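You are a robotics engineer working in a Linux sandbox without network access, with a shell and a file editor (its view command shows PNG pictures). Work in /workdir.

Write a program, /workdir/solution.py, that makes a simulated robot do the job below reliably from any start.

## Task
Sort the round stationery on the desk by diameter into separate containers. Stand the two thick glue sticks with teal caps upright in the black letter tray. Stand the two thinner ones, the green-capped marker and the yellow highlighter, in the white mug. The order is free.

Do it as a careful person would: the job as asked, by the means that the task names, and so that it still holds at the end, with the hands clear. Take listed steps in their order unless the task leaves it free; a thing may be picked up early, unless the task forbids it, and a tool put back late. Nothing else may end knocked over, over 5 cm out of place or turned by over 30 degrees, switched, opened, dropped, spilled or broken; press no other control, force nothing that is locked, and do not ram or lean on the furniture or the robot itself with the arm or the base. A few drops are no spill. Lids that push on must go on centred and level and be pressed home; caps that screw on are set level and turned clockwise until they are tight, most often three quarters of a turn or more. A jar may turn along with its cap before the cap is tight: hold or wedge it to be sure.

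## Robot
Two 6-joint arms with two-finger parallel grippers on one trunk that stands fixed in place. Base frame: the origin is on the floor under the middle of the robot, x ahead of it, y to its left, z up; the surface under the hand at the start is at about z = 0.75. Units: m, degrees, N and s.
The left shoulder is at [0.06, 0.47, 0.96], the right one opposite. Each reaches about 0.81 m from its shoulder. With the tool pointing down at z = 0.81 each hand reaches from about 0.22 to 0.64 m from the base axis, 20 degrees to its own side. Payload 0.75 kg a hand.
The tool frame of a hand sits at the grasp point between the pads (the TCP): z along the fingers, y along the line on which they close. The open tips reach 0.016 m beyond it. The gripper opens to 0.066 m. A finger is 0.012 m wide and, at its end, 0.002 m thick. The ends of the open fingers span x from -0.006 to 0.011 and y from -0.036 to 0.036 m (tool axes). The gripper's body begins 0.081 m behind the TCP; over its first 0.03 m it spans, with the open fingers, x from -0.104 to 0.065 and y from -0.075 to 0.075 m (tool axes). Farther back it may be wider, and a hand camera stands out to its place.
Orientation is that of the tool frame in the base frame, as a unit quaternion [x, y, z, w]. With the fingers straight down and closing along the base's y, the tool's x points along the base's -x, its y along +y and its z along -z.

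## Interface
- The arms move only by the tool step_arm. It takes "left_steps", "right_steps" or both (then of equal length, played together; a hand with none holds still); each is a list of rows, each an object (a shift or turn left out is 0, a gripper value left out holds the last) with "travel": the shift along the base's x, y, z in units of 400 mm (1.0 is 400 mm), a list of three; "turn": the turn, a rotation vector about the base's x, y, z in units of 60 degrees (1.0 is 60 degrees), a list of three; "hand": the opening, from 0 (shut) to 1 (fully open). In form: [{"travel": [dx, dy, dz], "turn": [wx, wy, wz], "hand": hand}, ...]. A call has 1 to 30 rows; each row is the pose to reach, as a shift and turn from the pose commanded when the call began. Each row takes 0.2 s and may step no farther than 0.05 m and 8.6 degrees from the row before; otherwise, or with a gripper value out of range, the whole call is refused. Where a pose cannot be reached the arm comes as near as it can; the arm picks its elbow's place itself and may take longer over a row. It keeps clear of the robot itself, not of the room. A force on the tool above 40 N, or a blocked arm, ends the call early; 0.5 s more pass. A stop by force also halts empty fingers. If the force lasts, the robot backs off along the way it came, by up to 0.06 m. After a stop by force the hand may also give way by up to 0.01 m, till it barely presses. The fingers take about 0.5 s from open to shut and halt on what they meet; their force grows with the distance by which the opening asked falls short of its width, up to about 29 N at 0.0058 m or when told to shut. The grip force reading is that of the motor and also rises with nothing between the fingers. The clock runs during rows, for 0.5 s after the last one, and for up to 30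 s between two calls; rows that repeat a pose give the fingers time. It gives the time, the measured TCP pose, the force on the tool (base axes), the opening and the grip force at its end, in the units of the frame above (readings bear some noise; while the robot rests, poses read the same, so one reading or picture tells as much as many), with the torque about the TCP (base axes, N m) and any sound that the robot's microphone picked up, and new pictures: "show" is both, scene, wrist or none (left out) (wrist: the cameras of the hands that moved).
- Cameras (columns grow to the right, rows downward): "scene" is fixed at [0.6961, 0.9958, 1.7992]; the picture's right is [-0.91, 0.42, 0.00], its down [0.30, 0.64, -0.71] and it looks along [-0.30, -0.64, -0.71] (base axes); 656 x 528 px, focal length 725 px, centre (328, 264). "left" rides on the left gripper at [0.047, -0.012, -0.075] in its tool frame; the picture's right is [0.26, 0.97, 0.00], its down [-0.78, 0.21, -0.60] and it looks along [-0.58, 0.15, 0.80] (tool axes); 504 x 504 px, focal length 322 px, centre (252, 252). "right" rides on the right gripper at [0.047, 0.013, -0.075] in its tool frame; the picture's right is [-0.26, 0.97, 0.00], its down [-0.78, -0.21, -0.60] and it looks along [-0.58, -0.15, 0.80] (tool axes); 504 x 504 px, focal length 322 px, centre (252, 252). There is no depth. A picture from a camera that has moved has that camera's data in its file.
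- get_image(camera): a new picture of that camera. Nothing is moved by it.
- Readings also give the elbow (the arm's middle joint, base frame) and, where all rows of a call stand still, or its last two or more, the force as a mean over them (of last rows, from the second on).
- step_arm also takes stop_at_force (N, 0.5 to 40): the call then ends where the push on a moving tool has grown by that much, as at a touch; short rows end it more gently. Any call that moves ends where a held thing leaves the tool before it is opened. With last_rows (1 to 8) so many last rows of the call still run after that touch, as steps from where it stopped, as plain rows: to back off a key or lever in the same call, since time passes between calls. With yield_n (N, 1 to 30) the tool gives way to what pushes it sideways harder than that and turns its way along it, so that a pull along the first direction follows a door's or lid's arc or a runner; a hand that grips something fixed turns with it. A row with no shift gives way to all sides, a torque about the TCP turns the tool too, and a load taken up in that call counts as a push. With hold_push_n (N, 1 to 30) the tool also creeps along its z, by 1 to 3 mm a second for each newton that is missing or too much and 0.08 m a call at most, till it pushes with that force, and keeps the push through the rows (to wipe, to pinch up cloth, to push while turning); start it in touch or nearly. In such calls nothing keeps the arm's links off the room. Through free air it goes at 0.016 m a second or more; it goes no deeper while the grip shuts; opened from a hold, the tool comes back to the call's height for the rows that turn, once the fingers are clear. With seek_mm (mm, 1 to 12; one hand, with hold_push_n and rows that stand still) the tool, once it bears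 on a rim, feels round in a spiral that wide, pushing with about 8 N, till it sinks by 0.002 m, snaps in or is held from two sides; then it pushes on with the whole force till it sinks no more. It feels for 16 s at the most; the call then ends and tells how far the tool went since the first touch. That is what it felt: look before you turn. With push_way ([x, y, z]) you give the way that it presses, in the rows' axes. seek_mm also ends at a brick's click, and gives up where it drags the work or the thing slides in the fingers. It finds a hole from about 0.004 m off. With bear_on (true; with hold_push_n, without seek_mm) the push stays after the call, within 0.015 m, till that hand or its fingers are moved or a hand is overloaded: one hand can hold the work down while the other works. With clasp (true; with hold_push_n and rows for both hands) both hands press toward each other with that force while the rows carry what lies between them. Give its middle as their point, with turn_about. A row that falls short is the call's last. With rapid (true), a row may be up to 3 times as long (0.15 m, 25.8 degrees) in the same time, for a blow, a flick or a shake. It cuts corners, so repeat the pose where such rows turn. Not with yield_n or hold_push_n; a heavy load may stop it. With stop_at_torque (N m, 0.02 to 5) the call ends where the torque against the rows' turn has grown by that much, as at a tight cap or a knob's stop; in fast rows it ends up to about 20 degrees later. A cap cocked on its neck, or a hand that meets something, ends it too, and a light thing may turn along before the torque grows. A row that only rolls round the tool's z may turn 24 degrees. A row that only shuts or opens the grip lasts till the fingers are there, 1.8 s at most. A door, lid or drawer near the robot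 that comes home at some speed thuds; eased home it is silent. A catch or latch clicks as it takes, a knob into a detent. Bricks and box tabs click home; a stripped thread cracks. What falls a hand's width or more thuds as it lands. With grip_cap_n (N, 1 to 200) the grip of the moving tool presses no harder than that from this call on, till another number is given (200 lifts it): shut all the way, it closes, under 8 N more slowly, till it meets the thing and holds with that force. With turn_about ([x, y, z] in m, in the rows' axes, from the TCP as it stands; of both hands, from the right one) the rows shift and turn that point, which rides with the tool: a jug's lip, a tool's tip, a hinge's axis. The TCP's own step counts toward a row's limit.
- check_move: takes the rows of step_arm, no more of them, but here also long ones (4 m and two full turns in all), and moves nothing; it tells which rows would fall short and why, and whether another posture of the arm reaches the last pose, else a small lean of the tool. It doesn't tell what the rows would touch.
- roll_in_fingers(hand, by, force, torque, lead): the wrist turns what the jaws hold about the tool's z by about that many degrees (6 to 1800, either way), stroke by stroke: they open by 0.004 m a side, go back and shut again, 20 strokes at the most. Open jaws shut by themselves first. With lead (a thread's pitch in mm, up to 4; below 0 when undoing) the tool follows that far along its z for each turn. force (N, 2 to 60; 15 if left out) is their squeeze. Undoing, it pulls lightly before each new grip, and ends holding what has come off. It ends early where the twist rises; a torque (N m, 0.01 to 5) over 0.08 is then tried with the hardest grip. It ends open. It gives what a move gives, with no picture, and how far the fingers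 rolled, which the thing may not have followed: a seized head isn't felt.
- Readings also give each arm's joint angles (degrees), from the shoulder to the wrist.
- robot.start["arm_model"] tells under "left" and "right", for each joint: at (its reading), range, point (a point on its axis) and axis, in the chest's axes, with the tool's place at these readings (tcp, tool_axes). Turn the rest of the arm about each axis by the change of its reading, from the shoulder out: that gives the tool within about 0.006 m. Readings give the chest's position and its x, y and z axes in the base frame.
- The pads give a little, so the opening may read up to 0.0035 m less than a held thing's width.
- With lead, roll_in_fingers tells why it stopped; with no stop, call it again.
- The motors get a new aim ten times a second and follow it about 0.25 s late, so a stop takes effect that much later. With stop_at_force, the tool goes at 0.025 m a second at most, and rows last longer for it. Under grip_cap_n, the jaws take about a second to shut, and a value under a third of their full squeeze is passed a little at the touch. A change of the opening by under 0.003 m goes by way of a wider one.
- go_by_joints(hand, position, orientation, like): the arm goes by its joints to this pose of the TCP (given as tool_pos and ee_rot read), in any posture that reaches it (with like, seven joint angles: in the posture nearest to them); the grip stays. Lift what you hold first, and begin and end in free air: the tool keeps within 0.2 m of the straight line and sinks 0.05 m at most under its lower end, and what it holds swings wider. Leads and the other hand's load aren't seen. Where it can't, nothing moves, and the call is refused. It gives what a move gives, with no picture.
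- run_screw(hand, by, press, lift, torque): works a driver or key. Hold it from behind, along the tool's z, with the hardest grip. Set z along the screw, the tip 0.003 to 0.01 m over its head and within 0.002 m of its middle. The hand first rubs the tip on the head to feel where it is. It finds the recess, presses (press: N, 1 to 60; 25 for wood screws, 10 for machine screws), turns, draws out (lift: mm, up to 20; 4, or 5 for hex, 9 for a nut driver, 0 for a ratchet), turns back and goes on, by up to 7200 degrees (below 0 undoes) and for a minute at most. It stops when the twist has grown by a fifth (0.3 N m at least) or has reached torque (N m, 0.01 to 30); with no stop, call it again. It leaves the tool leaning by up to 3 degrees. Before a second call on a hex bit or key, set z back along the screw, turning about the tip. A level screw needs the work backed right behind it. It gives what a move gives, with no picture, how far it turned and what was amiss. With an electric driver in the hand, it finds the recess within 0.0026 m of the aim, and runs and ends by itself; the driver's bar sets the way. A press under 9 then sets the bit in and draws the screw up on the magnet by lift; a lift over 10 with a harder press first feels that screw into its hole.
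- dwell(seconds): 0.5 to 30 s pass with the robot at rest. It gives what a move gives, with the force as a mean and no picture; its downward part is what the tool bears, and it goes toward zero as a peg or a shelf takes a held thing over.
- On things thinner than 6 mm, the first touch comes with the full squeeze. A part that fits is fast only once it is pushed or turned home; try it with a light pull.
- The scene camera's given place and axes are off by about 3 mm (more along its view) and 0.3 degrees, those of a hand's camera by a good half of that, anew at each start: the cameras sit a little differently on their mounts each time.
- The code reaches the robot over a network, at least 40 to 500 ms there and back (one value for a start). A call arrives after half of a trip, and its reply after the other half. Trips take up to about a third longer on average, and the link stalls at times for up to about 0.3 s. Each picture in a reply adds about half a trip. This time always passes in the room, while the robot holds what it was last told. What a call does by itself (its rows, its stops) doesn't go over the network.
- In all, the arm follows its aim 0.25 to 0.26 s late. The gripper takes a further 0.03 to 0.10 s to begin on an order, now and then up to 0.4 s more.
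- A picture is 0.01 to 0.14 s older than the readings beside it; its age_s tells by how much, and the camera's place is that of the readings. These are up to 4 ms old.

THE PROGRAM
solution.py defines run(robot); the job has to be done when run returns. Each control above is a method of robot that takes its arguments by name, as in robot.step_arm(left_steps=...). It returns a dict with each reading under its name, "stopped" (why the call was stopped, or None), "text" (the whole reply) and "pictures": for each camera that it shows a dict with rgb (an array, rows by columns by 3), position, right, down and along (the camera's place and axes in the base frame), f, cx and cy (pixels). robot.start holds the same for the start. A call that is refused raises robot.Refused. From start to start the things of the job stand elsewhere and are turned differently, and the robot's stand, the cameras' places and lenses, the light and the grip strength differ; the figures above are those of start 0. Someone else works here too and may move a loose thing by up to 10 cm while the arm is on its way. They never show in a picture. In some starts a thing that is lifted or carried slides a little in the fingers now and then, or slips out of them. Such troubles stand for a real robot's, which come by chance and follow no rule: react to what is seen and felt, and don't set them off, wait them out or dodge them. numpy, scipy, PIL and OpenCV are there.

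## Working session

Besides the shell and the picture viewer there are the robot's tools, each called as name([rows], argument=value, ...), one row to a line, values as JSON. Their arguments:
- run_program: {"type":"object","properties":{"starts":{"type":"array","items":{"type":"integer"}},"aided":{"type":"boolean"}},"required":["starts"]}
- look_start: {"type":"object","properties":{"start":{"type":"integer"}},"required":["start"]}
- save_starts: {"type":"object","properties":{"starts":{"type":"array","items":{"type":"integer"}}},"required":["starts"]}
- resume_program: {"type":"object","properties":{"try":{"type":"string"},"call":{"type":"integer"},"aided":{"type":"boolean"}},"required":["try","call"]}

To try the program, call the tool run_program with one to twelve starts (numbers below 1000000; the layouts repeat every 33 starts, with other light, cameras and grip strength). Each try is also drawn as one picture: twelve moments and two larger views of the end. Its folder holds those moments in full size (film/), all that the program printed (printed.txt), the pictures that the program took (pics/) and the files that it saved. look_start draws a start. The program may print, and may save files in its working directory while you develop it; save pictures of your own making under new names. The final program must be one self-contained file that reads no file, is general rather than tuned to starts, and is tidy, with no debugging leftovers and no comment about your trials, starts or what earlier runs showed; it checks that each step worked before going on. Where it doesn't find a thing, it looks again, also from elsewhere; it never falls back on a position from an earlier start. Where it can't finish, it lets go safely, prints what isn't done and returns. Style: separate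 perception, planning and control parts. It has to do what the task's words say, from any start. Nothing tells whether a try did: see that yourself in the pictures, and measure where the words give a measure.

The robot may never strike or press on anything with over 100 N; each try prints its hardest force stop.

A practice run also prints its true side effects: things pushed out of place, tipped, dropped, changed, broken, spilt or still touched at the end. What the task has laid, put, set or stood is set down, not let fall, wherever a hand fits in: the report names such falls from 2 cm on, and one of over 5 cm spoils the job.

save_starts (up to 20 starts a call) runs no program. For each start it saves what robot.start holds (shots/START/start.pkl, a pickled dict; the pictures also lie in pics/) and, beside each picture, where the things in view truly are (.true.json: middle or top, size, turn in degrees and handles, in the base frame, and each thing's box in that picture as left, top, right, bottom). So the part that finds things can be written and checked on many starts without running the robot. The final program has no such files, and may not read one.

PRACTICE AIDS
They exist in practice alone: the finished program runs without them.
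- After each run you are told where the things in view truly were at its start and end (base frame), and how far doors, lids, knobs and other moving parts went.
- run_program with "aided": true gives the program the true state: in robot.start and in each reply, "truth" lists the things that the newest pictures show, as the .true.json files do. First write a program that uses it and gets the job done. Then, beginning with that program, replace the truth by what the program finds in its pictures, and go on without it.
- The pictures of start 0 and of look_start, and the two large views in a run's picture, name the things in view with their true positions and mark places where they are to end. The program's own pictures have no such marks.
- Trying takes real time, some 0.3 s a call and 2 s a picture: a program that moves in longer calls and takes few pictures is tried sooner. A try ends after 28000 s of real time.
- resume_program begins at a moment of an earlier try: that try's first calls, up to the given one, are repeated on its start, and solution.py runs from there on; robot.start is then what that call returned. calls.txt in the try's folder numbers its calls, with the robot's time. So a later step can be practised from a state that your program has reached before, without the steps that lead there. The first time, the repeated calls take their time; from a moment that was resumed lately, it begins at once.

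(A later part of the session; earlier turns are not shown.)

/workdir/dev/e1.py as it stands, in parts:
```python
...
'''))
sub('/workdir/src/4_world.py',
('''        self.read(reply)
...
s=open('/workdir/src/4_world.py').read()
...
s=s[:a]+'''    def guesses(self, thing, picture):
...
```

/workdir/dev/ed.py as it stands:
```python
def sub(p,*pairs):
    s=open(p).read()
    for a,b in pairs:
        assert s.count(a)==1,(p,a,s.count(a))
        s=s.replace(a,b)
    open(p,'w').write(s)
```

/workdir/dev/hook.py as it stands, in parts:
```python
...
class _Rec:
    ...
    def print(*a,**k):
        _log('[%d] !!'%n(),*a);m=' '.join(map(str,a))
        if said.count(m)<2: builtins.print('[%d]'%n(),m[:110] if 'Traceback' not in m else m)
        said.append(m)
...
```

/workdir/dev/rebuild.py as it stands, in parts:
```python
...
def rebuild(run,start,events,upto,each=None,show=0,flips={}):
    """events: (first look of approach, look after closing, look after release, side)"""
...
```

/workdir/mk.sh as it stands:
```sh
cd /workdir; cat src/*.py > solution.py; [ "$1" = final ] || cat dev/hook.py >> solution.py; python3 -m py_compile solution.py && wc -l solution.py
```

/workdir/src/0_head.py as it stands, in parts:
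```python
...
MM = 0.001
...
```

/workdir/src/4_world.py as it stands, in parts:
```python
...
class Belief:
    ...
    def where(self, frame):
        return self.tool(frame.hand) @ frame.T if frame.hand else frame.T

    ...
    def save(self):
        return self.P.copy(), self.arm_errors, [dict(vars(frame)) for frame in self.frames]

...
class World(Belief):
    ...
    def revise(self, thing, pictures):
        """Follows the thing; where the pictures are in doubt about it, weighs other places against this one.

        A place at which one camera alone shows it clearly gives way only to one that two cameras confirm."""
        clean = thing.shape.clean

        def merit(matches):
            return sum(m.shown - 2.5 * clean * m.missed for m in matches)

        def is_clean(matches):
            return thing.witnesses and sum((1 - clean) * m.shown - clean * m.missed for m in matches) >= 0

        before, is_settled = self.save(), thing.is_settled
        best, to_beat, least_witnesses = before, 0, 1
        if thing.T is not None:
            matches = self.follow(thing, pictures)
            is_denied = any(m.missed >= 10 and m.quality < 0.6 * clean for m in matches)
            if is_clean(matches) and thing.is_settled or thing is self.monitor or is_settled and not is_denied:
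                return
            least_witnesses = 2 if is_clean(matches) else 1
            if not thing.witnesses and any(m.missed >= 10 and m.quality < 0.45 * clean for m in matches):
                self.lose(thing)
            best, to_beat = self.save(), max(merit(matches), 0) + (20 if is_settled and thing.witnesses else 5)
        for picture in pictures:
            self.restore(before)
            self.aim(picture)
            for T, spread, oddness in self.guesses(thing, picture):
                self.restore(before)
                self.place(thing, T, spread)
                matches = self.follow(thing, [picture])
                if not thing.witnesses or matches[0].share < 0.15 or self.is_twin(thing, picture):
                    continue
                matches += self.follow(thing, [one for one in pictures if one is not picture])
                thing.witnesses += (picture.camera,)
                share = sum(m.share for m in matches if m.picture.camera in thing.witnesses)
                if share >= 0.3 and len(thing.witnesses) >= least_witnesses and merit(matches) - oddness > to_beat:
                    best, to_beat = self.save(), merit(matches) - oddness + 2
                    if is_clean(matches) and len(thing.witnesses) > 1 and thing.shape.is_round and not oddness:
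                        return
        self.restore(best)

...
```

```bash
cd /workdir && bash mk.sh final && md5sum solution.py && cp solution.py old/solution_final_031.py && awk 'length>120' solution.py | wc -l && grep -nE 'open\(|pickle|truth|traceback|start [0-9]|trial|TODO' solution.py; grep -n 'print(' solution.py; python3 -m pyflakes solution.py 2>&1 | head; head -25 solution.py
```

```text
1861 solution.py
8614b57125943a25a1ddfcad5f27257a  solution.py
0
1235:        def is_open(a, b):
1238:        if is_open(start, goal):
1253:                if edge not in proven and not is_open(*nodes[list(edge)]):
1002:        rod.imprint = rod.imprint or Imprint(picture, rod.shape, rod.T, self.cameras[rod.hand].T)
1779:                    print(setback)
1792:                print(setback)
1848:                    print("Done: the glue sticks stand in the letter tray and the pens in the mug.")
1853:                    print(setback)
1857:        print("Not done:", ", ".join(undone) or "the last check of the result")
python3.13: No module named pyflakes
"""Sorts round stationery: the glue sticks into the letter tray, the two pens into the mug.

Perception fits the things' outlines to all three cameras, and thereby also finds the arms' true postures.
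Planning chooses a hand, a grasp, a place and a route that keep clear of everything.
Control moves the soft arms there. The job ties these together, checks each step and plans anew after a setback.
"""

from dataclasses import dataclass

import cv2
import numpy as np
from numpy.linalg import inv, norm
from scipy.sparse.csgraph import dijkstra
from scipy.spatial.transform import Rotation

DESK = 0.75
UP = np.array([0.0, 0.0, 1.0])
DEG = np.pi / 180
MM = 0.001
FULL_OPENING = 0.066
SIDES = "left", "right"


def other(side):
    return SIDES[side == "left"]
```

run_program(starts=[148,149,150,151,152,153,154,155,156,157,158,159])

```text
start 148: the program ran to its end; ended at 317 s after 131 calls; force stops 0; side effects: none; picture: runs/031_start148/film.png
truly, at the start (base frame, m): glue stick middle [0.444, 0.153, 0.798], turned -85.0 degrees; tray top [0.476, 0.389, 0.754], turned 77.0 degrees; glue stick middle [0.496, -0.035, 0.798], turned -127.0 degrees; marker pen middle [0.415, -0.075, 0.759], turned 129.0 degrees; mug middle [0.625, -0.115, 0.797], turned -56.0 degrees; highlighter middle [0.536, -0.291, 0.758], turned -37.0 degrees; right monitor power key middle [0.649, -0.167, 0.866], slid to -0.0 (shut 0.0, open 0.002); right monitor brighter key middle [0.675, -0.168, 0.867], slid to -0.0 (shut 0.0, open 0.002); right monitor dimmer key middle [0.697, -0.169, 0.868], slid to -0.0 (shut 0.0, open 0.002); letter tray middle [0.476, 0.389, 0.782], turned 77.0 degrees
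truly, at the end (base frame, m): glue stick middle [0.553, 0.403, 0.802], turned -120.0 degrees; tray top [0.476, 0.389, 0.754], turned 77.0 degrees; glue stick middle [0.477, 0.387, 0.802], turned 22.0 degrees; marker pen middle [0.598, -0.088, 0.823], turned -177.0 degrees; mug middle [0.625, -0.115, 0.797], turned -56.0 degrees; highlighter middle [0.627, -0.101, 0.815], turned 8.0 degrees
truly, parts that move: right monitor power key slides from 0 (shut) to 2 (open) mm: -0 at the start, -0 to -0 on the way, -0 at the end; right monitor brighter key slides from 0 (shut) to 2 (open) mm: -0 at the start, -0 to -0 on the way, -0 at the end; right monitor dimmer key slides from 0 (shut) to 2 (open) mm: -0 at the start, -0 to -0 on the way, -0 at the end; right monitor screen turns from 0 (shut) to 12 (open) degrees: 1.6 at the start, 1.6 to 1.6 on the way, 1.6 at the end; right monitor tilt joint turns from -5 (shut) to 22 (open) degrees: 0 at the start, 0 to 0 on the way, 0 at the end; right monitor height slide slides from 0 (shut) to 100 (open) mm: 46.7 at the start, 46.7 to 46.7 on the way, 46.7 at the end; right mouse left button slides from 0 (shut) to 1 (open) mm: -0 at the start, -0 to -0 on the way, -0 at the end; right mouse right button slides from 0 (shut) to 1 (open) mm: -0 at the start, -0 to -0 on the way, -0 at the end
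the right arm was stopped in row 11 (right hand): the held thing left the tool; the commanded pose is now the measured one
the marker slipped out of the hand
Done: the glue sticks stand in the letter tray and the pens in the mug.

start 149: the program ran to its end; ended at 244 s after 113 calls; force stops 0; side effects: none; picture: runs/031_start149/film.png
truly, at the start (base frame, m): glue stick middle [0.424, 0.101, 0.798], turned 73.0 degrees; tray top [0.422, 0.362, 0.754], turned -90.0 degrees; glue stick middle [0.508, -0.022, 0.798], turned 114.0 degrees; marker pen middle [0.383, 0.004, 0.759], turned -149.0 degrees; mug middle [0.414, -0.169, 0.797], turned -145.0 degrees; highlighter middle [0.551, -0.298, 0.758], turned -62.0 degrees; right monitor power key middle [0.599, -0.217, 0.866], slid to -0.0 (shut 0.0, open 0.002); right monitor brighter key middle [0.625, -0.218, 0.867], slid to -0.0 (shut 0.0, open 0.002); right monitor dimmer key middle [0.647, -0.219, 0.868], slid to -0.0 (shut 0.0, open 0.002); letter tray middle [0.422, 0.362, 0.782], turned -90.0 degrees
truly, at the end (base frame, m): glue stick middle [0.352, 0.334, 0.802], turned 87.0 degrees; tray top [0.421, 0.363, 0.754], turned -90.0 degrees; glue stick middle [0.422, 0.365, 0.802], turned 176.0 degrees; marker pen middle [0.443, -0.148, 0.822], turned -4.0 degrees; mug middle [0.414, -0.169, 0.797], turned -145.0 degrees; highlighter middle [0.434, -0.166, 0.813], turned -2.0 degrees; letter tray middle [0.421, 0.363, 0.782], turned -90.0 degrees
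truly, parts that move: right monitor power key slides from 0 (shut) to 2 (open) mm: -0 at the start, -0 to -0 on the way, -0 at the end; right monitor brighter key slides from 0 (shut) to 2 (open) mm: -0 at the start, -0 to -0 on the way, -0 at the end; right monitor dimmer key slides from 0 (shut) to 2 (open) mm: -0 at the start, -0 to -0 on the way, -0 at the end; right monitor screen turns from 0 (shut) to 12 (open) degrees: 1.6 at the start, 1.6 to 1.6 on the way, 1.6 at the end; right monitor tilt joint turns from -5 (shut) to 22 (open) degrees: 0 at the start, 0 to 0 on the way, 0 at the end; right mouse left button slides from 0 (shut) to 1 (open) mm: -0 at the start, -0 to -0 on the way, -0 at the end; right mouse right button slides from 0 (shut) to 1 (open) mm: -0 at the start, -0 to -0 on the way, -0 at the end; stapler arm turns from 0 (shut) to 9 (open) degrees: -0 at the start, -0 to -0 on the way, -0 at the end
Done: the glue sticks stand in the letter tray and the pens in the mug.

start 150: the program ran to its end; ended at 296 s after 109 calls; force stops 0; side effects: none; picture: runs/031_start150/film.png
truly, at the start (base frame, m): glue stick middle [0.416, 0.1, 0.798], turned -75.0 degrees; tray top [0.457, 0.443, 0.754], turned 7.0 degrees; glue stick middle [0.434, 0.154, 0.798], turned -16.0 degrees; marker pen middle [0.348, -0.143, 0.759], turned 81.0 degrees; mug middle [0.544, -0.063, 0.797], turned -30.0 degrees; highlighter middle [0.499, -0.295, 0.758], turned -149.0 degrees; letter tray middle [0.457, 0.443, 0.782], turned 7.0 degrees
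truly, at the end (base frame, m): glue stick middle [0.437, 0.37, 0.802], turned -59.0 degrees; tray top [0.457, 0.443, 0.754], turned 7.0 degrees; glue stick middle [0.461, 0.445, 0.802], turned 14.0 degrees; marker pen middle [0.517, -0.064, 0.824], turned 6.0 degrees; mug middle [0.544, -0.063, 0.797], turned -30.0 degrees; highlighter middle [0.542, -0.06, 0.816], turned -55.0 degrees
truly, parts that move: right monitor dimmer key slides from 0 (shut) to 2 (open) mm: -0 at the start, -0 to -0 on the way, -0 at the end; right monitor power key slides from 0 (shut) to 2 (open) mm: -0 at the start, -0 to -0 on the way, -0 at the end; right monitor brighter key slides from 0 (shut) to 2 (open) mm: -0 at the start, -0 to -0 on the way, -0 at the end; right monitor tilt joint turns from -5 (shut) to 22 (open) degrees: 0 at the start, 0 to 0 on the way, 0 at the end; stapler arm turns from 0 (shut) to 9 (open) degrees: -0 at the start, -0 to -0 on the way, -0 at the end; right monitor height slide slides from 0 (shut) to 100 (open) mm: 46.7 at the start, 46.7 to 46.7 on the way, 46.7 at the end; right monitor screen turns from 0 (shut) to 12 (open) degrees: 1.6 at the start, 1.6 to 1.6 on the way, 1.6 at the end; right mouse wheel turns from 0 (shut) to 360 (open) degrees: 0 at the start, 0 to 0 on the way, 0 at the end
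Done: the glue sticks stand in the letter tray and the pens in the mug.

start 151: the program ran to its end; ended at 276 s after 114 calls; force stops 0; side effects: none; picture: runs/031_start151/film.png
truly, at the start (base frame, m): glue stick middle [0.463, -0.023, 0.798], turned 139.0 degrees; tray top [0.385, 0.304, 0.754], turned 3.0 degrees; glue stick middle [0.528, 0.0, 0.798], turned 56.0 degrees; marker pen middle [0.336, -0.141, 0.759], turned 65.0 degrees; mug middle [0.436, -0.288, 0.797], turned -166.0 degrees; highlighter middle [0.312, -0.423, 0.758], turned 108.0 degrees; letter tray middle [0.385, 0.304, 0.782], turned 3.0 degrees; right monitor power key middle [0.599, -0.267, 0.866], slid to -0.0 (shut 0.0, open 0.002); right monitor brighter key middle [0.625, -0.268, 0.867], slid to -0.0 (shut 0.0, open 0.002); right monitor dimmer key middle [0.647, -0.269, 0.868], slid to -0.0 (shut 0.0, open 0.002)
truly, at the end (base frame, m): glue stick middle [0.36, 0.233, 0.802], turned -161.0 degrees; tray top [0.385, 0.304, 0.754], turned 3.0 degrees; glue stick middle [0.387, 0.304, 0.802], turned 26.0 degrees; marker pen middle [0.462, -0.265, 0.823], turned 118.0 degrees; mug middle [0.436, -0.288, 0.797], turned -165.0 degrees; highlighter middle [0.443, -0.276, 0.815], turned 106.0 degrees; letter tray middle [0.385, 0.304, 0.782], turned 3.0 degrees; right monitor power key middle [0.599, -0.267, 0.866], slid to -0.0 (shut 0.0, open 0.002)
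truly, parts that move: right monitor power key slides from 0 (shut) to 2 (open) mm: -0 at the start, -0 to -0 on the way, -0 at the end; right monitor brighter key slides from 0 (shut) to 2 (open) mm: -0 at the start, -0 to -0 on the way, -0 at the end; right monitor dimmer key slides from 0 (shut) to 2 (open) mm: -0 at the start, -0 to -0 on the way, -0 at the end; right monitor screen turns from 0 (shut) to 12 (open) degrees: 1.6 at the start, 1.6 to 1.6 on the way, 1.6 at the end; right mouse right button slides from 0 (shut) to 1 (open) mm: -0 at the start, -0 to -0 on the way, -0 at the end; right mouse left button slides from 0 (shut) to 1 (open) mm: -0 at the start, -0 to -0 on the way, -0 at the end
Done: the glue sticks stand in the letter tray and the pens in the mug.

start 152: the program ran to its end; ended at 411 s after 122 calls; force stops 0; side effects: none; picture: runs/031_start152/film.png
truly, at the start (base frame, m): glue stick middle [0.395, 0.133, 0.798], turned 157.0 degrees; tray top [0.459, 0.478, 0.754], turned -4.0 degrees; glue stick middle [0.552, 0.208, 0.798], turned 85.0 degrees; marker pen middle [0.389, -0.091, 0.759], turned 148.0 degrees; mug middle [0.425, 0.034, 0.797], turned 108.0 degrees; highlighter middle [0.475, -0.226, 0.758], turned 21.0 degrees; right monitor power key middle [0.649, -0.167, 0.866], slid to -0.0 (shut 0.0, open 0.002); right monitor brighter key middle [0.675, -0.168, 0.867], slid to -0.0 (shut 0.0, open 0.002); right monitor dimmer key middle [0.697, -0.169, 0.868], slid to -0.0 (shut 0.0, open 0.002)
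truly, at the end (base frame, m): glue stick middle [0.467, 0.472, 0.802], turned -173.0 degrees; tray top [0.459, 0.478, 0.754], turned -4.0 degrees; glue stick middle [0.472, 0.573, 0.802], turned 86.0 degrees; marker pen middle [0.44, -0.001, 0.823], turned -92.0 degrees; mug middle [0.425, 0.034, 0.797], turned 108.0 degrees; highlighter middle [0.422, 0.032, 0.817], turned -101.0 degrees
truly, parts that move: right monitor power key slides from 0 (shut) to 2 (open) mm: -0 at the start, -0 to -0 on the way, -0 at the end; right monitor brighter key slides from 0 (shut) to 2 (open) mm: -0 at the start, -0 to -0 on the way, -0 at the end; right monitor dimmer key slides from 0 (shut) to 2 (open) mm: -0 at the start, -0 to -0 on the way, -0 at the end; right monitor screen turns from 0 (shut) to 12 (open) degrees: 1.6 at the start, 1.6 to 1.6 on the way, 1.6 at the end
the letter tray is not where it was
the letter tray is not where it was
Done: the glue sticks stand in the letter tray and the pens in the mug.

start 153: the program ran to its end; ended at 354 s after 145 calls; force stops 0; side effects: none; picture: runs/031_start153/film.png
truly, at the start (base frame, m): glue stick middle [0.354, 0.019, 0.798], turned 103.0 degrees; tray top [0.47, 0.38, 0.754], turned 149.0 degrees; glue stick middle [0.587, -0.014, 0.798], turned 151.0 degrees; marker pen middle [0.387, -0.084, 0.759], turned 159.0 degrees; mug middle [0.551, -0.149, 0.797], turned 83.0 degrees; highlighter middle [0.47, -0.287, 0.758], turned 83.0 degrees; right monitor power key middle [0.649, -0.167, 0.866], slid to -0.0 (shut 0.0, open 0.002); letter tray middle [0.47, 0.38, 0.782], turned 149.0 degrees; right monitor brighter key middle [0.675, -0.168, 0.867], slid to -0.0 (shut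 0.0, open 0.002); right monitor dimmer key middle [0.697, -0.169, 0.868], slid to -0.0 (shut 0.0, open 0.002)
truly, at the end (base frame, m): glue stick middle [0.475, 0.376, 0.802], turned 104.0 degrees; tray top [0.47, 0.38, 0.754], turned 149.0 degrees; glue stick middle [0.481, 0.453, 0.802], turned 122.0 degrees; marker pen middle [0.538, -0.183, 0.823], turned -99.0 degrees; mug middle [0.551, -0.149, 0.797], turned 83.0 degrees; highlighter middle [0.548, -0.153, 0.815], turned 127.0 degrees
truly, parts that move: right monitor power key slides from 0 (shut) to 2 (open) mm: -0 at the start, -0 to -0 on the way, -0 at the end; right monitor brighter key slides from 0 (shut) to 2 (open) mm: -0 at the start, -0 to -0 on the way, -0 at the end; right monitor dimmer key slides from 0 (shut) to 2 (open) mm: -0 at the start, -0 to -0 on the way, -0 at the end; right monitor screen turns from 0 (shut) to 12 (open) degrees: 1.6 at the start, 1.6 to 1.6 on the way, 1.6 at the end; right monitor tilt joint turns from -5 (shut) to 22 (open) degrees: 0 at the start, 0 to 0 on the way, 0 at the end; right monitor height slide slides from 0 (shut) to 100 (open) mm: 46.7 at the start, 46.7 to 46.7 on the way, 46.7 at the end; right mouse right button slides from 0 (shut) to 1 (open) mm: -0 at the start, -0 to -0 on the way, -0 at the end; right mouse left button slides from 0 (shut) to 1 (open) mm: -0 at the start, -0 to -0 on the way, -0 at the end
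the first glue stick is not where it was
Done: the glue sticks stand in the letter tray and the pens in the mug.

start 154: the program ran to its end; ended at 264 s after 112 calls; force stops 0; side effects: none; picture: runs/031_start154/film.png
truly, at the start (base frame, m): glue stick middle [0.369, -0.033, 0.798], turned -85.0 degrees; tray top [0.376, 0.274, 0.754], turned -178.0 degrees; glue stick middle [0.409, -0.082, 0.798], turned -163.0 degrees; marker pen middle [0.315, -0.158, 0.759], turned -111.0 degrees; mug middle [0.522, -0.075, 0.797], turned 6.0 degrees; highlighter middle [0.475, -0.292, 0.758], turned 42.0 degrees; right monitor power key middle [0.599, -0.267, 0.866], slid to -0.0 (shut 0.0, open 0.002); right monitor brighter key middle [0.625, -0.268, 0.867], slid to -0.0 (shut 0.0, open 0.002); right monitor dimmer key middle [0.647, -0.269, 0.868], slid to -0.0 (shut 0.0, open 0.002); letter tray middle [0.376, 0.274, 0.782], turned -178.0 degrees
truly, at the end (base frame, m): glue stick middle [0.378, 0.273, 0.802], turned -11.0 degrees; tray top [0.376, 0.274, 0.754], turned -178.0 degrees; glue stick middle [0.344, 0.345, 0.802], turned -103.0 degrees; marker pen middle [0.493, -0.085, 0.824], turned 3.0 degrees; mug middle [0.522, -0.075, 0.797], turned 6.0 degrees; highlighter middle [0.516, -0.086, 0.816], turned 121.0 degrees; letter tray middle [0.376, 0.274, 0.782], turned -178.0 degrees; right monitor power key middle [0.599, -0.267, 0.866], slid to -0.0 (shut 0.0, open 0.002); right monitor brighter key middle [0.625, -0.268, 0.867], slid to -0.0 (shut 0.0, open 0.002)
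truly, parts that move: right monitor power key slides from 0 (shut) to 2 (open) mm: -0 at the start, -0 to -0 on the way, -0 at the end; right monitor brighter key slides from 0 (shut) to 2 (open) mm: -0 at the start, -0 to -0 on the way, -0 at the end; right monitor dimmer key slides from 0 (shut) to 2 (open) mm: -0 at the start, -0 to -0 on the way, -0 at the end; right monitor screen turns from 0 (shut) to 12 (open) degrees: 1.6 at the start, 1.6 to 1.6 on the way, 1.6 at the end; right mouse left button slides from 0 (shut) to 1 (open) mm: -0 at the start, -0 to -0 on the way, -0 at the end; right mouse right button slides from 0 (shut) to 1 (open) mm: -0 at the start, -0 to -0 on the way, -0 at the end
Done: the glue sticks stand in the letter tray and the pens in the mug.

start 155: the program ran to its end; ended at 255 s after 107 calls; force stops 0; side effects: none; picture: runs/031_start155/film.png
truly, at the start (base frame, m): glue stick middle [0.446, -0.017, 0.798], turned 1.0 degrees; tray top [0.42, 0.309, 0.754], turned 23.0 degrees; glue stick middle [0.444, 0.047, 0.798], turned -171.0 degrees; marker pen middle [0.307, -0.179, 0.759], turned 94.0 degrees; mug middle [0.415, -0.192, 0.797], turned 115.0 degrees; highlighter middle [0.33, -0.309, 0.758], turned -23.0 degrees; letter tray middle [0.42, 0.309, 0.782], turned 23.0 degrees
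truly, at the end (base frame, m): glue stick middle [0.421, 0.383, 0.802], turned -43.0 degrees; tray top [0.42, 0.309, 0.754], turned 23.0 degrees; glue stick middle [0.422, 0.306, 0.802], turned -170.0 degrees; marker pen middle [0.433, -0.221, 0.822], turned -73.0 degrees; mug middle [0.415, -0.192, 0.797], turned 115.0 degrees; highlighter middle [0.402, -0.207, 0.817], turned 131.0 degrees; letter tray middle [0.42, 0.309, 0.782], turned 23.0 degrees
truly, parts that move: right monitor power key slides from 0 (shut) to 2 (open) mm: -0 at the start, -0 to -0 on the way, -0 at the end; right monitor brighter key slides from 0 (shut) to 2 (open) mm: -0 at the start, -0 to -0 on the way, -0 at the end; right monitor dimmer key slides from 0 (shut) to 2 (open) mm: -0 at the start, -0 to -0 on the way, -0 at the end; right monitor screen turns from 0 (shut) to 12 (open) degrees: 1.6 at the start, 1.6 to 1.6 on the way, 1.6 at the end; folder cover turns from 0 (shut) to 180 (open) degrees: 180 at the start, 180 to 180 on the way, 180 at the end; right monitor tilt joint turns from -5 (shut) to 22 (open) degrees: 0 at the start, 0 to 0 on the way, 0 at the end; stapler arm turns from 0 (shut) to 9 (open) degrees: -0 at the start, -0 to -0 on the way, -0 at the end
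Done: the glue sticks stand in the letter tray and the pens in the mug.

start 156: the program ran to its end; ended at 308 s after 115 calls; force stops 0; side effects: none; picture: runs/031_start156/film.png
truly, at the start (base frame, m): glue stick middle [0.393, 0.079, 0.798], turned -58.0 degrees; tray top [0.52, 0.32, 0.754], turned 0.0 degrees; glue stick middle [0.595, 0.104, 0.798], turned -43.0 degrees; marker pen middle [0.36, -0.037, 0.759], turned -100.0 degrees; mug middle [0.516, -0.035, 0.797], turned 48.0 degrees; highlighter middle [0.569, -0.346, 0.758], turned 77.0 degrees; letter tray middle [0.52, 0.32, 0.782], turned 0.0 degrees
truly, at the end (base frame, m): glue stick middle [0.523, 0.318, 0.802], turned -32.0 degrees; tray top [0.52, 0.32, 0.754], turned 0.0 degrees; glue stick middle [0.49, 0.387, 0.802], turned -38.0 degrees; marker pen middle [0.487, -0.03, 0.824], turned -21.0 degrees; mug middle [0.516, -0.035, 0.797], turned 48.0 degrees; highlighter middle [0.517, -0.045, 0.815], turned -141.0 degrees
truly, parts that move: right monitor power key slides from 0 (shut) to 2 (open) mm: -0 at the start, -0 to -0 on the way, -0 at the end; right monitor brighter key slides from 0 (shut) to 2 (open) mm: -0 at the start, -0 to -0 on the way, -0 at the end; right monitor dimmer key slides from 0 (shut) to 2 (open) mm: -0 at the start, -0 to -0 on the way, -0 at the end; right monitor tilt joint turns from -5 (shut) to 22 (open) degrees: 0 at the start, 0 to 0 on the way, 0 at the end; right monitor height slide slides from 0 (shut) to 100 (open) mm: 46.7 at the start, 46.7 to 46.7 on the way, 46.7 at the end; right monitor screen turns from 0 (shut) to 12 (open) degrees: 1.6 at the start, 1.6 to 1.6 on the way, 1.6 at the end; right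 mouse left button slides from 0 (shut) to 1 (open) mm: -0 at the start, -0 to -0 on the way, -0 at the end; right mouse right button slides from 0 (shut) to 1 (open) mm: -0 at the start, -0 to -0 on the way, -0 at the end
Done: the glue sticks stand in the letter tray and the pens in the mug.

start 157: the program ran to its end; ended at 274 s after 114 calls; force stops 0; side effects: none; picture: runs/031_start157/film.png
truly, at the start (base frame, m): glue stick middle [0.44, -0.026, 0.798], turned 22.0 degrees; tray top [0.451, 0.358, 0.754], turned 175.0 degrees; glue stick middle [0.529, 0.083, 0.798], turned -169.0 degrees; marker pen middle [0.396, -0.157, 0.759], turned -163.0 degrees; mug middle [0.551, -0.091, 0.797], turned -143.0 degrees; highlighter middle [0.536, -0.338, 0.758], turned 148.0 degrees; right monitor power key middle [0.599, -0.217, 0.866], slid to -0.0 (shut 0.0, open 0.002); letter tray middle [0.451, 0.358, 0.782], turned 175.0 degrees
truly, at the end (base frame, m): glue stick middle [0.477, 0.288, 0.802], turned 67.0 degrees; tray top [0.451, 0.358, 0.754], turned 175.0 degrees; glue stick middle [0.45, 0.357, 0.802], turned -94.0 degrees; marker pen middle [0.554, -0.075, 0.824], turned 1.0 degrees; mug middle [0.551, -0.091, 0.797], turned -143.0 degrees; highlighter middle [0.577, -0.074, 0.816], turned 54.0 degrees
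truly, parts that move: right monitor power key slides from 0 (shut) to 2 (open) mm: -0 at the start, -0 to -0 on the way, -0 at the end; right monitor screen turns from 0 (shut) to 12 (open) degrees: 1.6 at the start, 1.6 to 1.6 on the way, 1.6 at the end; right monitor brighter key slides from 0 (shut) to 2 (open) mm: -0 at the start, -0 to -0 on the way, -0 at the end; right monitor dimmer key slides from 0 (shut) to 2 (open) mm: -0 at the start, -0 to -0 on the way, -0 at the end; right monitor tilt joint turns from -5 (shut) to 22 (open) degrees: 0 at the start, 0 to 0 on the way, 0 at the end; right mouse left button slides from 0 (shut) to 1 (open) mm: -0 at the start, -0 to -0 on the way, -0 at the end; right mouse right button slides from 0 (shut) to 1 (open) mm: -0 at the start, -0 to -0 on the way, -0 at the end; stapler arm turns from 0 (shut) to 9 (open) degrees: -0 at the start, -0 to -0 on the way, -0 at the end
Done: the glue sticks stand in the letter tray and the pens in the mug.

start 158: the program ran to its end; ended at 263 s after 111 calls; force stops 0; side effects: none; picture: runs/031_start158/film.png
truly, at the start (base frame, m): glue stick middle [0.306, 0.109, 0.798], turned -125.0 degrees; tray top [0.416, 0.364, 0.754], turned -180.0 degrees; glue stick middle [0.367, 0.057, 0.798], turned -40.0 degrees; marker pen middle [0.327, -0.136, 0.759], turned -29.0 degrees; mug middle [0.506, -0.054, 0.797], turned 144.0 degrees; highlighter middle [0.377, -0.404, 0.758], turned -63.0 degrees; letter tray middle [0.416, 0.364, 0.782], turned -180.0 degrees; right monitor power key middle [0.549, -0.217, 0.866], slid to -0.0 (shut 0.0, open 0.002); right monitor brighter key middle [0.575, -0.218, 0.867], slid to -0.0 (shut 0.0, open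 0.002); right monitor dimmer key middle [0.597, -0.219, 0.868], slid to -0.0 (shut 0.0, open 0.002)
truly, at the end (base frame, m): glue stick middle [0.416, 0.363, 0.802], turned -79.0 degrees; tray top [0.416, 0.364, 0.754], turned -180.0 degrees; glue stick middle [0.385, 0.437, 0.802], turned -38.0 degrees; marker pen middle [0.509, -0.079, 0.824], turned 3.0 degrees; mug middle [0.506, -0.054, 0.797], turned 144.0 degrees; highlighter middle [0.533, -0.071, 0.816], turned -36.0 degrees; right monitor power key middle [0.549, -0.217, 0.866], slid to -0.0 (shut 0.0, open 0.002); right monitor brighter key middle [0.575, -0.218, 0.867], slid to -0.0 (shut 0.0, open 0.002); right monitor dimmer key middle [0.597, -0.219, 0.868], slid to -0.0 (shut 0.0, open 0.002); letter tray middle [0.416, 0.364, 0.782], turned -180.0 degrees
truly, parts that move: right monitor power key slides from 0 (shut) to 2 (open) mm: -0 at the start, -0 to -0 on the way, -0 at the end; right monitor brighter key slides from 0 (shut) to 2 (open) mm: -0 at the start, -0 to -0 on the way, -0 at the end; right monitor dimmer key slides from 0 (shut) to 2 (open) mm: -0 at the start, -0 to -0 on the way, -0 at the end; right monitor tilt joint turns from -5 (shut) to 22 (open) degrees: 0 at the start, 0 to 0 on the way, 0 at the end; right monitor height slide slides from 0 (shut) to 100 (open) mm: 46.7 at the start, 46.7 to 46.7 on the way, 46.7 at the end; stapler arm turns from 0 (shut) to 9 (open) degrees: -0 at the start, -0 to -0 on the way, -0 at the end; right monitor screen turns from 0 (shut) to 12 (open) degrees: 1.6 at the start, 1.6 to 1.6 on the way, 1.6 at the end; right mouse left button slides from 0 (shut) to 1 (open) mm: -0 at the start, -0 to -0 on the way, -0 at the end
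Done: the glue sticks stand in the letter tray and the pens in the mug.

start 159: the program ran to its end; ended at 282 s after 110 calls; force stops 0; side effects: none; picture: runs/031_start159/film.png
truly, at the start (base frame, m): glue stick middle [0.299, 0.119, 0.798], turned 75.0 degrees; tray top [0.473, 0.305, 0.754], turned -174.0 degrees; glue stick middle [0.39, -0.04, 0.798], turned -152.0 degrees; marker pen middle [0.322, -0.033, 0.759], turned 63.0 degrees; mug middle [0.528, -0.173, 0.797], turned 115.0 degrees; highlighter middle [0.484, -0.382, 0.758], turned 158.0 degrees; letter tray middle [0.473, 0.305, 0.782], turned -174.0 degrees; right monitor power key middle [0.599, -0.267, 0.866], slid to -0.0 (shut 0.0, open 0.002); right monitor brighter key middle [0.625, -0.268, 0.867], slid to -0.0 (shut 0.0, open 0.002)
truly, at the end (base frame, m): glue stick middle [0.473, 0.305, 0.802], turned 106.0 degrees; tray top [0.473, 0.305, 0.754], turned -174.0 degrees; glue stick middle [0.451, 0.229, 0.802], turned -64.0 degrees; marker pen middle [0.52, -0.174, 0.824], turned 166.0 degrees; mug middle [0.528, -0.173, 0.797], turned 115.0 degrees; highlighter middle [0.548, -0.185, 0.815], turned 33.0 degrees; right monitor power key middle [0.599, -0.267, 0.866], slid to -0.0 (shut 0.0, open 0.002)
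truly, parts that move: right monitor power key slides from 0 (shut) to 2 (open) mm: -0 at the start, -0 to -0 on the way, -0 at the end; right monitor brighter key slides from 0 (shut) to 2 (open) mm: -0 at the start, -0 to -0 on the way, -0 at the end; right monitor dimmer key slides from 0 (shut) to 2 (open) mm: -0 at the start, -0 to -0 on the way, -0 at the end; right monitor screen turns from 0 (shut) to 12 (open) degrees: 1.6 at the start, 1.6 to 1.6 on the way, 1.6 at the end; right mouse left button slides from 0 (shut) to 1 (open) mm: -0 at the start, -0 to -0 on the way, -0 at the end; right mouse right button slides from 0 (shut) to 1 (open) mm: -0 at the start, -0 to -0 on the way, -0 at the end
Done: the glue sticks stand in the letter tray and the pens in the mug.
```

```bash
cd /workdir && md5sum solution.py && cat runs/031_start152/printed.txt; ls runs/031_start152/pics | sed 's/_.*//' | uniq | tr '\n' ' '; echo; awk '{d=$2-p; p=$2; if(d>8) print $0, d}' runs/031_start152/calls.txt | head -30
```

```text
8614b57125943a25a1ddfcad5f27257a  solution.py
the letter tray is not where it was
the letter tray is not where it was
Done: the glue sticks stand in the letter tray and the pens in the mug.
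000 006 012 018 021 024 027 030 033 036 040 043 046 048 051 054 057 059 061 063 065 067 068 070 072 074 077 082 084 087 089 091 094 096 098 101 105 109 112 114 116 119 121 123 126 129 132 
1 8.5 s go_by_joints 8.5
6 32.8 s go_by_joints 19
16 62.6 s step_arm 13.5
18 76.5 s step_arm 13
20 90.9 s step_arm 13.6
22 108.5 s step_arm 16.7
24 127.9 s step_arm 18.5
26 144.6 s step_arm 15.7
28 158.3 s step_arm 12.8
31 174.3 s step_arm 14.2
33 188.4 s step_arm 13.2
56 249.9 s step_arm 14.9
85 326.8 s step_arm 13.8
90 344.4 s step_arm 9.4
```

View /workdir/runs/031_start152/film.png

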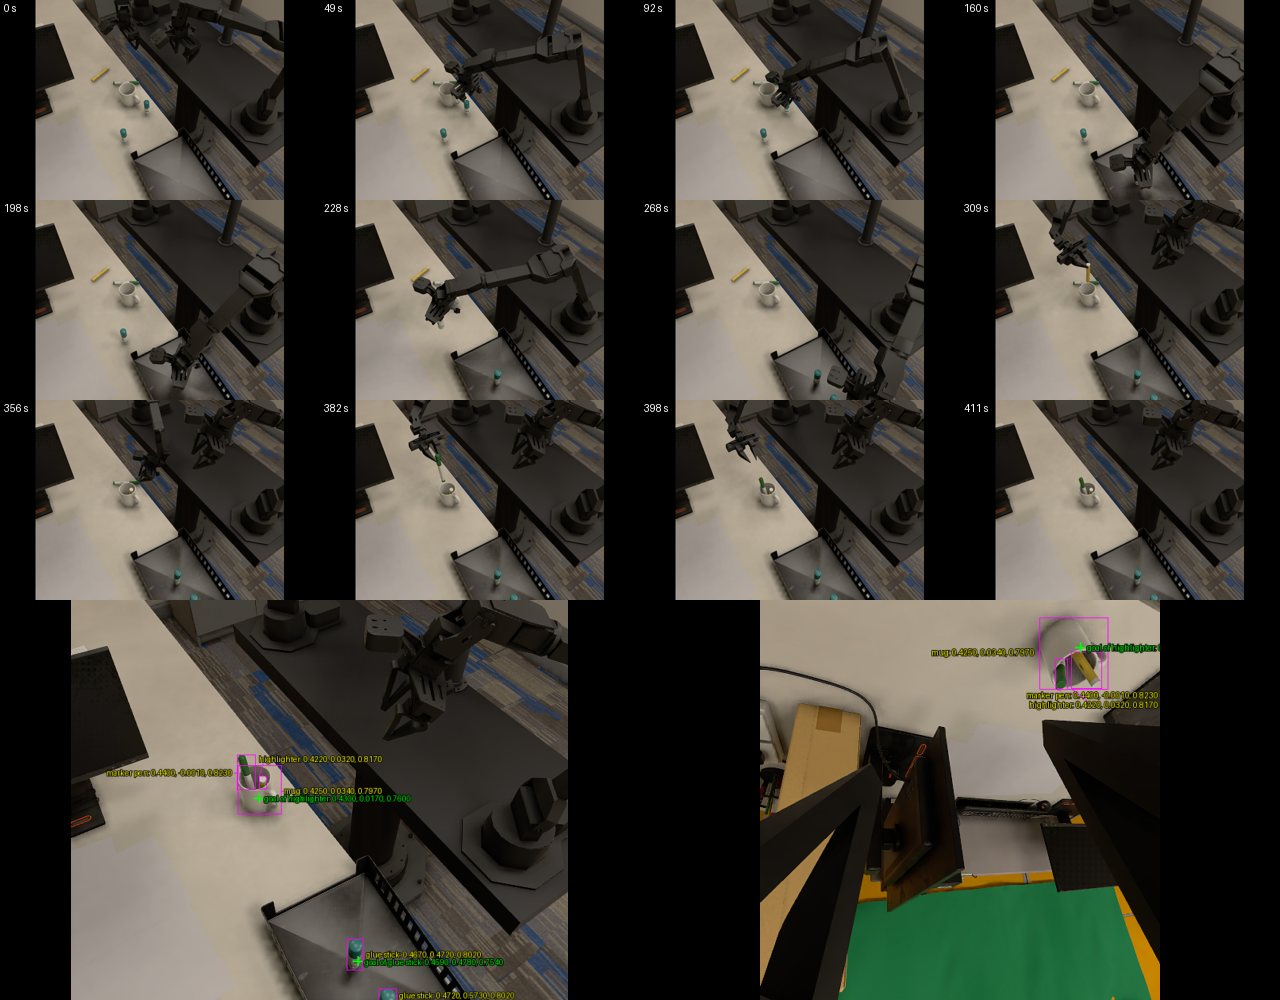

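save_starts(starts=[152,153])

```text
shots/152: start.pkl, pics/000_scene.true.json, pics/000_right.true.json, pics/000_left.true.json
shots/153: start.pkl, pics/000_scene.true.json, pics/000_right.true.json, pics/000_left.true.json
```

```bash
cd /workdir/dev && export OMP_NUM_THREADS=1 && sed -n 1,50p ../runs/031_start152/calls.txt | awk '{printf "%s:%s ",$1,substr($4,1,2)}'; echo; cat > /tmp/t7.py <<'E'
import sys;sys.path.insert(0,'/workdir/dev')
from rebuild import *
import io,contextlib
keep={}
def each(w,k,r):
    keep[k]=(copy.deepcopy({a:b for a,b in vars(w).items() if a!='follow'}),r)
    if 'follow' not in vars(w):
        f=w.follow
        def follow(t,pics):
            T=w.where(t);m=f(t,pics)
            if t is w.tray and len(pics)>1 and (t.witnesses or len(pics)==3): print('    tray',(w.where(t)[:2,3]/MM).round(),'yaw %.0f'%np.degrees(np.arctan2(t.T[1,0],t.T[0,0])),[(p.camera[0],x.shown,x.missed) for p,x in zip(pics,m)],list(t.eyes))
            return m
        w.follow=follow
    else: print('  =>',None if w.tray.T is None else ((w.tray.T[:2,3]/MM).round(),round(np.degrees(np.arctan2(w.tray.T[1,0],w.tray.T[0,0]))),w.tray.witnesses,list(w.tray.eyes)))
    print('look',k)
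w=rebuild('031_start152',152,[(21,30,48,'left')],48,each,999)
pickle.dump(keep,open('/tmp/keep152.pkl','wb'))
E
timeout 550 python /tmp/t7.py 2>&1 | cut -c1-170
```

```text
1:go 2:st 3:go 4:st 5:st 6:go 7:st 8:go 9:st 10:st 11:go 12:st 13:st 14:go 15:st 16:st 17:st 18:st 19:st 20:st 21:st 22:st 23:st 24:st 25:st 26:st 27:st 28:st 29:st 30:st 31:st 32:st 33:st 34:st 35:st 36:st 37:st 38:st 39:st 40:st 41:st 42:st 43:st 44:go 45:st 46:st 47:st 48:st 49:st 50:st 
look 6
    tray [456. 481.] yaw -5 [('l', 30, 0), ('r', 15, 1)] ['scene', 'left', 'right']
    tray [407. 442.] yaw -95 [('s', 43, 96), ('r', 15, 8)] ['left', 'right']
    tray [456. 481.] yaw -5 [('s', 79, 19), ('r', 15, 0)] ['left', 'scene', 'right']
  => (array([456., 482.]), -5, ('left', 'right', 'scene'), ['scene', 'left', 'right'])
look 12
    tray [457. 482.] yaw -4 [('s', 83, 16), ('l', 14, 0), ('r', 49, 0)] ['scene', 'left', 'right']
  => (array([457., 482.]), -4, ('scene', 'right'), ['scene', 'left', 'right'])
look 18
    tray [458. 481.] yaw -4 [('s', 79, 19), ('l', 0, 0), ('r', 0, 13)] ['scene', 'left', 'right']
  => (array([459., 506.]), 175, ('scene',), ['scene'])
look 21
    tray [459. 506.] yaw 175 [('s', 69, 12), ('l', 0, 0), ('r', 0, 0)] ['scene']
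  => (array([459., 506.]), 175, ('scene',), ['scene'])
look 24
    tray [459. 506.] yaw 175 [('s', 69, 12), ('l', 0, 0), ('r', 0, 0)] ['scene']
  => (array([459., 506.]), 175, ('scene',), ['scene'])
look 27
    tray [459. 506.] yaw 175 [('s', 68, 13), ('l', 0, 0), ('r', 0, 0)] ['scene']
  => (array([459., 506.]), 175, ('scene',), ['scene'])
look 30
    tray [459. 506.] yaw 175 [('s', 69, 12), ('l', 0, 0), ('r', 0, 8)] ['scene']
  => (array([459., 506.]), 175, ('scene',), ['scene'])
look 33
    tray [459. 506.] yaw 175 [('s', 46, 4), ('l', 10, 15), ('r', 0, 6)] ['scene']
    tray [462. 479.] yaw -3 [('l', 16, 7), ('r', 0, 7)] ['scene', 'left']
    tray [459. 478.] yaw -3 [('s', 45, 15), ('r', 6, 0)] ['left', 'scene']
  => (array([459., 478.]), -3, ('scene', 'left'), ['left', 'scene'])
look 36
    tray [459. 478.] yaw -3 [('s', 45, 20), ('l', 0, 7), ('r', 6, 0)] ['left', 'scene']
  => (array([459., 478.]), -3, ('scene',), ['left', 'scene'])
look 40
    tray [459. 478.] yaw -3 [('s', 50, 18), ('l', 0, 7), ('r', 6, 0)] ['left', 'scene']
  => (array([459., 478.]), -3, ('scene',), ['left', 'scene'])
look 43
    tray [459. 478.] yaw -3 [('s', 45, 14), ('l', 18, 5), ('r', 6, 0)] ['left', 'scene']
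  => (array([459., 478.]), -3, ('scene', 'left'), ['left', 'scene'])
look 46
    tray [459. 478.] yaw -3 [('s', 49, 12), ('l', 19, 9), ('r', 6, 0)] ['left', 'scene']
  => (array([459., 478.]), -3, ('scene', 'left'), ['left', 'scene'])
look 48
    tray [459. 478.] yaw -3 [('s', 42, 23), ('l', 10, 3), ('r', 6, 0)] ['left', 'scene']
```

```bash
cd /workdir && python -c "
from PIL import Image
rows=[]
for k in (6,12,18,36):
    ims=[Image.open('runs/031_start152/pics/%03d_%s.png'%(k,c)).convert('RGB') for c in ('scene','left','right')]
    ims=[i.resize((int(i.width*340/i.height),340)) for i in ims]
    W=sum(i.width for i in ims);r=Image.new('RGB',(W,340));x=0
    for i in ims: r.paste(i,(x,0));x+=i.width
    rows.append(r)
o=Image.new('RGB',(rows[0].width,340*len(rows)))
for k,r in enumerate(rows): o.paste(r,(0,340*k))
o.save('/tmp/v.png')"
```

```text
(no output)
```

View /tmp/v.png

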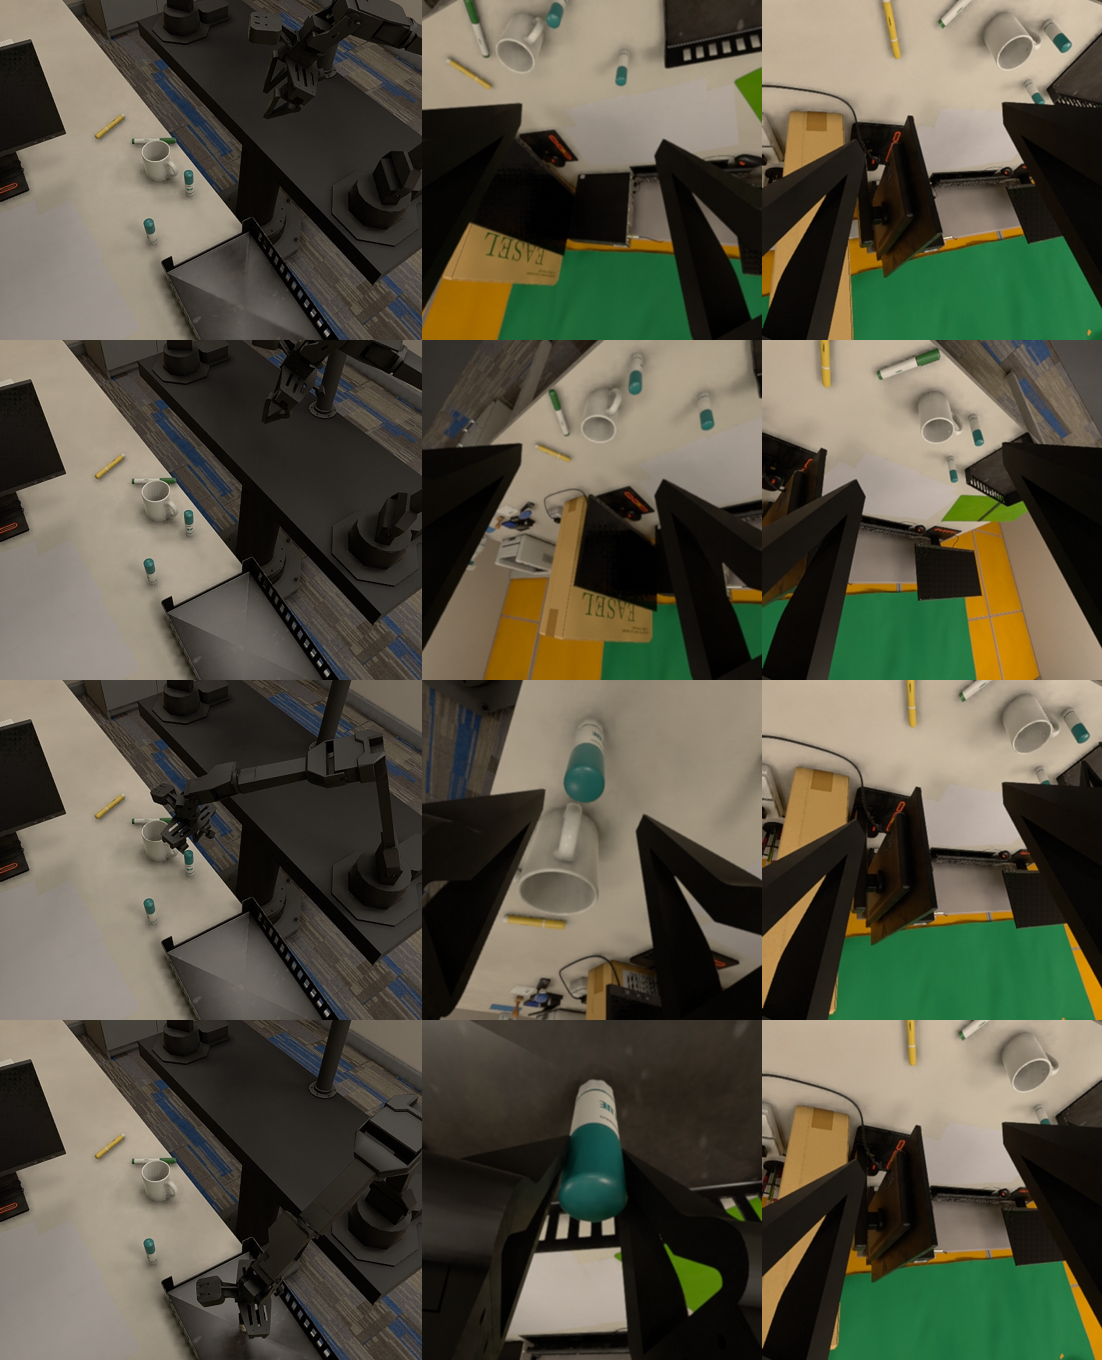

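```bash
cd /workdir/dev && export OMP_NUM_THREADS=1 && python - <<'E'
from ed import sub
sub('/workdir/src/4_world.py',
('''        A place at which one camera alone shows it clearly gives way only to one that two cameras confirm."""''',
 '''        A well-founded place gives way only to one that two cameras confirm, or to the find of one that denies it."""'''),
('''        best, to_beat, least_witnesses = before, 0, 1
''','''        best, to_beat, trusted_alone = before, 0, pictures
'''),
('''            is_denied = any(m.missed >= 10 and m.quality < 0.6 * clean for m in matches)
            if is_clean(matches) and thing.is_settled or thing is self.monitor or is_settled and not is_denied:
                return
            least_witnesses = 2 if is_clean(matches) else 1
''','''            deniers = [m.picture for m in matches if m.missed >= 10 and m.quality < 0.6 * clean]
            if is_clean(matches) and thing.is_settled or thing is self.monitor or is_settled and not deniers:
                return
            if is_clean(matches) or is_settled and thing.witnesses:
                trusted_alone = deniers
'''),
('''                if share >= 0.3 and len(thing.witnesses) >= least_witnesses and merit(matches) - oddness > to_beat:
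''','''                is_backed = share >= 0.3 and (len(thing.witnesses) > 1 or picture in trusted_alone)
                if is_backed and merit(matches) - oddness > to_beat:
'''))
E
awk 'length>120' ../src/*.py; sed -i 's/(21,30,48,/(18,27,48,/' /tmp/t7.py; timeout 500 python /tmp/t7.py 2>&1 | grep -v '^    tray' | paste - - | cut -c1-170; cd ..; ls runs/031_start153/pics | sed 's/_.*//' | uniq | tr '\n' ' '; bash mk.sh
```

```text
look 6	  => (array([456., 482.]), -5, ('left', 'right', 'scene'), ['scene', 'left', 'right'])
look 12	  => (array([457., 482.]), -4, ('scene', 'right'), ['scene', 'left', 'right'])
look 18	  => (array([457., 481.]), -4, ('scene',), ['scene', 'left', 'right'])
look 21	  => (array([457., 481.]), -4, ('scene',), ['scene', 'left', 'right'])
look 24	  => (array([457., 481.]), -4, ('scene',), ['scene', 'left', 'right'])
look 27	  => (array([457., 481.]), -4, ('scene',), ['scene', 'left', 'right'])
look 30	  => (array([457., 481.]), -4, ('scene',), ['scene', 'left', 'right'])
look 33	  => (array([458., 480.]), -4, ('scene', 'left'), ['scene', 'left', 'right'])
look 36	  => (array([458., 480.]), -4, ('scene',), ['scene', 'left', 'right'])
look 40	  => (array([458., 480.]), -4, ('scene',), ['scene', 'left', 'right'])
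look 43	  => (array([458., 480.]), -4, ('scene',), ['scene', 'left', 'right'])
look 46	  => (array([458., 480.]), -4, ('scene', 'left'), ['scene', 'left', 'right'])
look 48	
000 006 012 019 023 026 028 032 034 036 038 042 045 047 049 053 055 058 060 062 064 066 068 071 077 080 082 084 086 089 093 096 099 104 106 108 110 112 117 121 124 127 134 136 138 140 142 145 147 149 152 155 1950 solution.py
```

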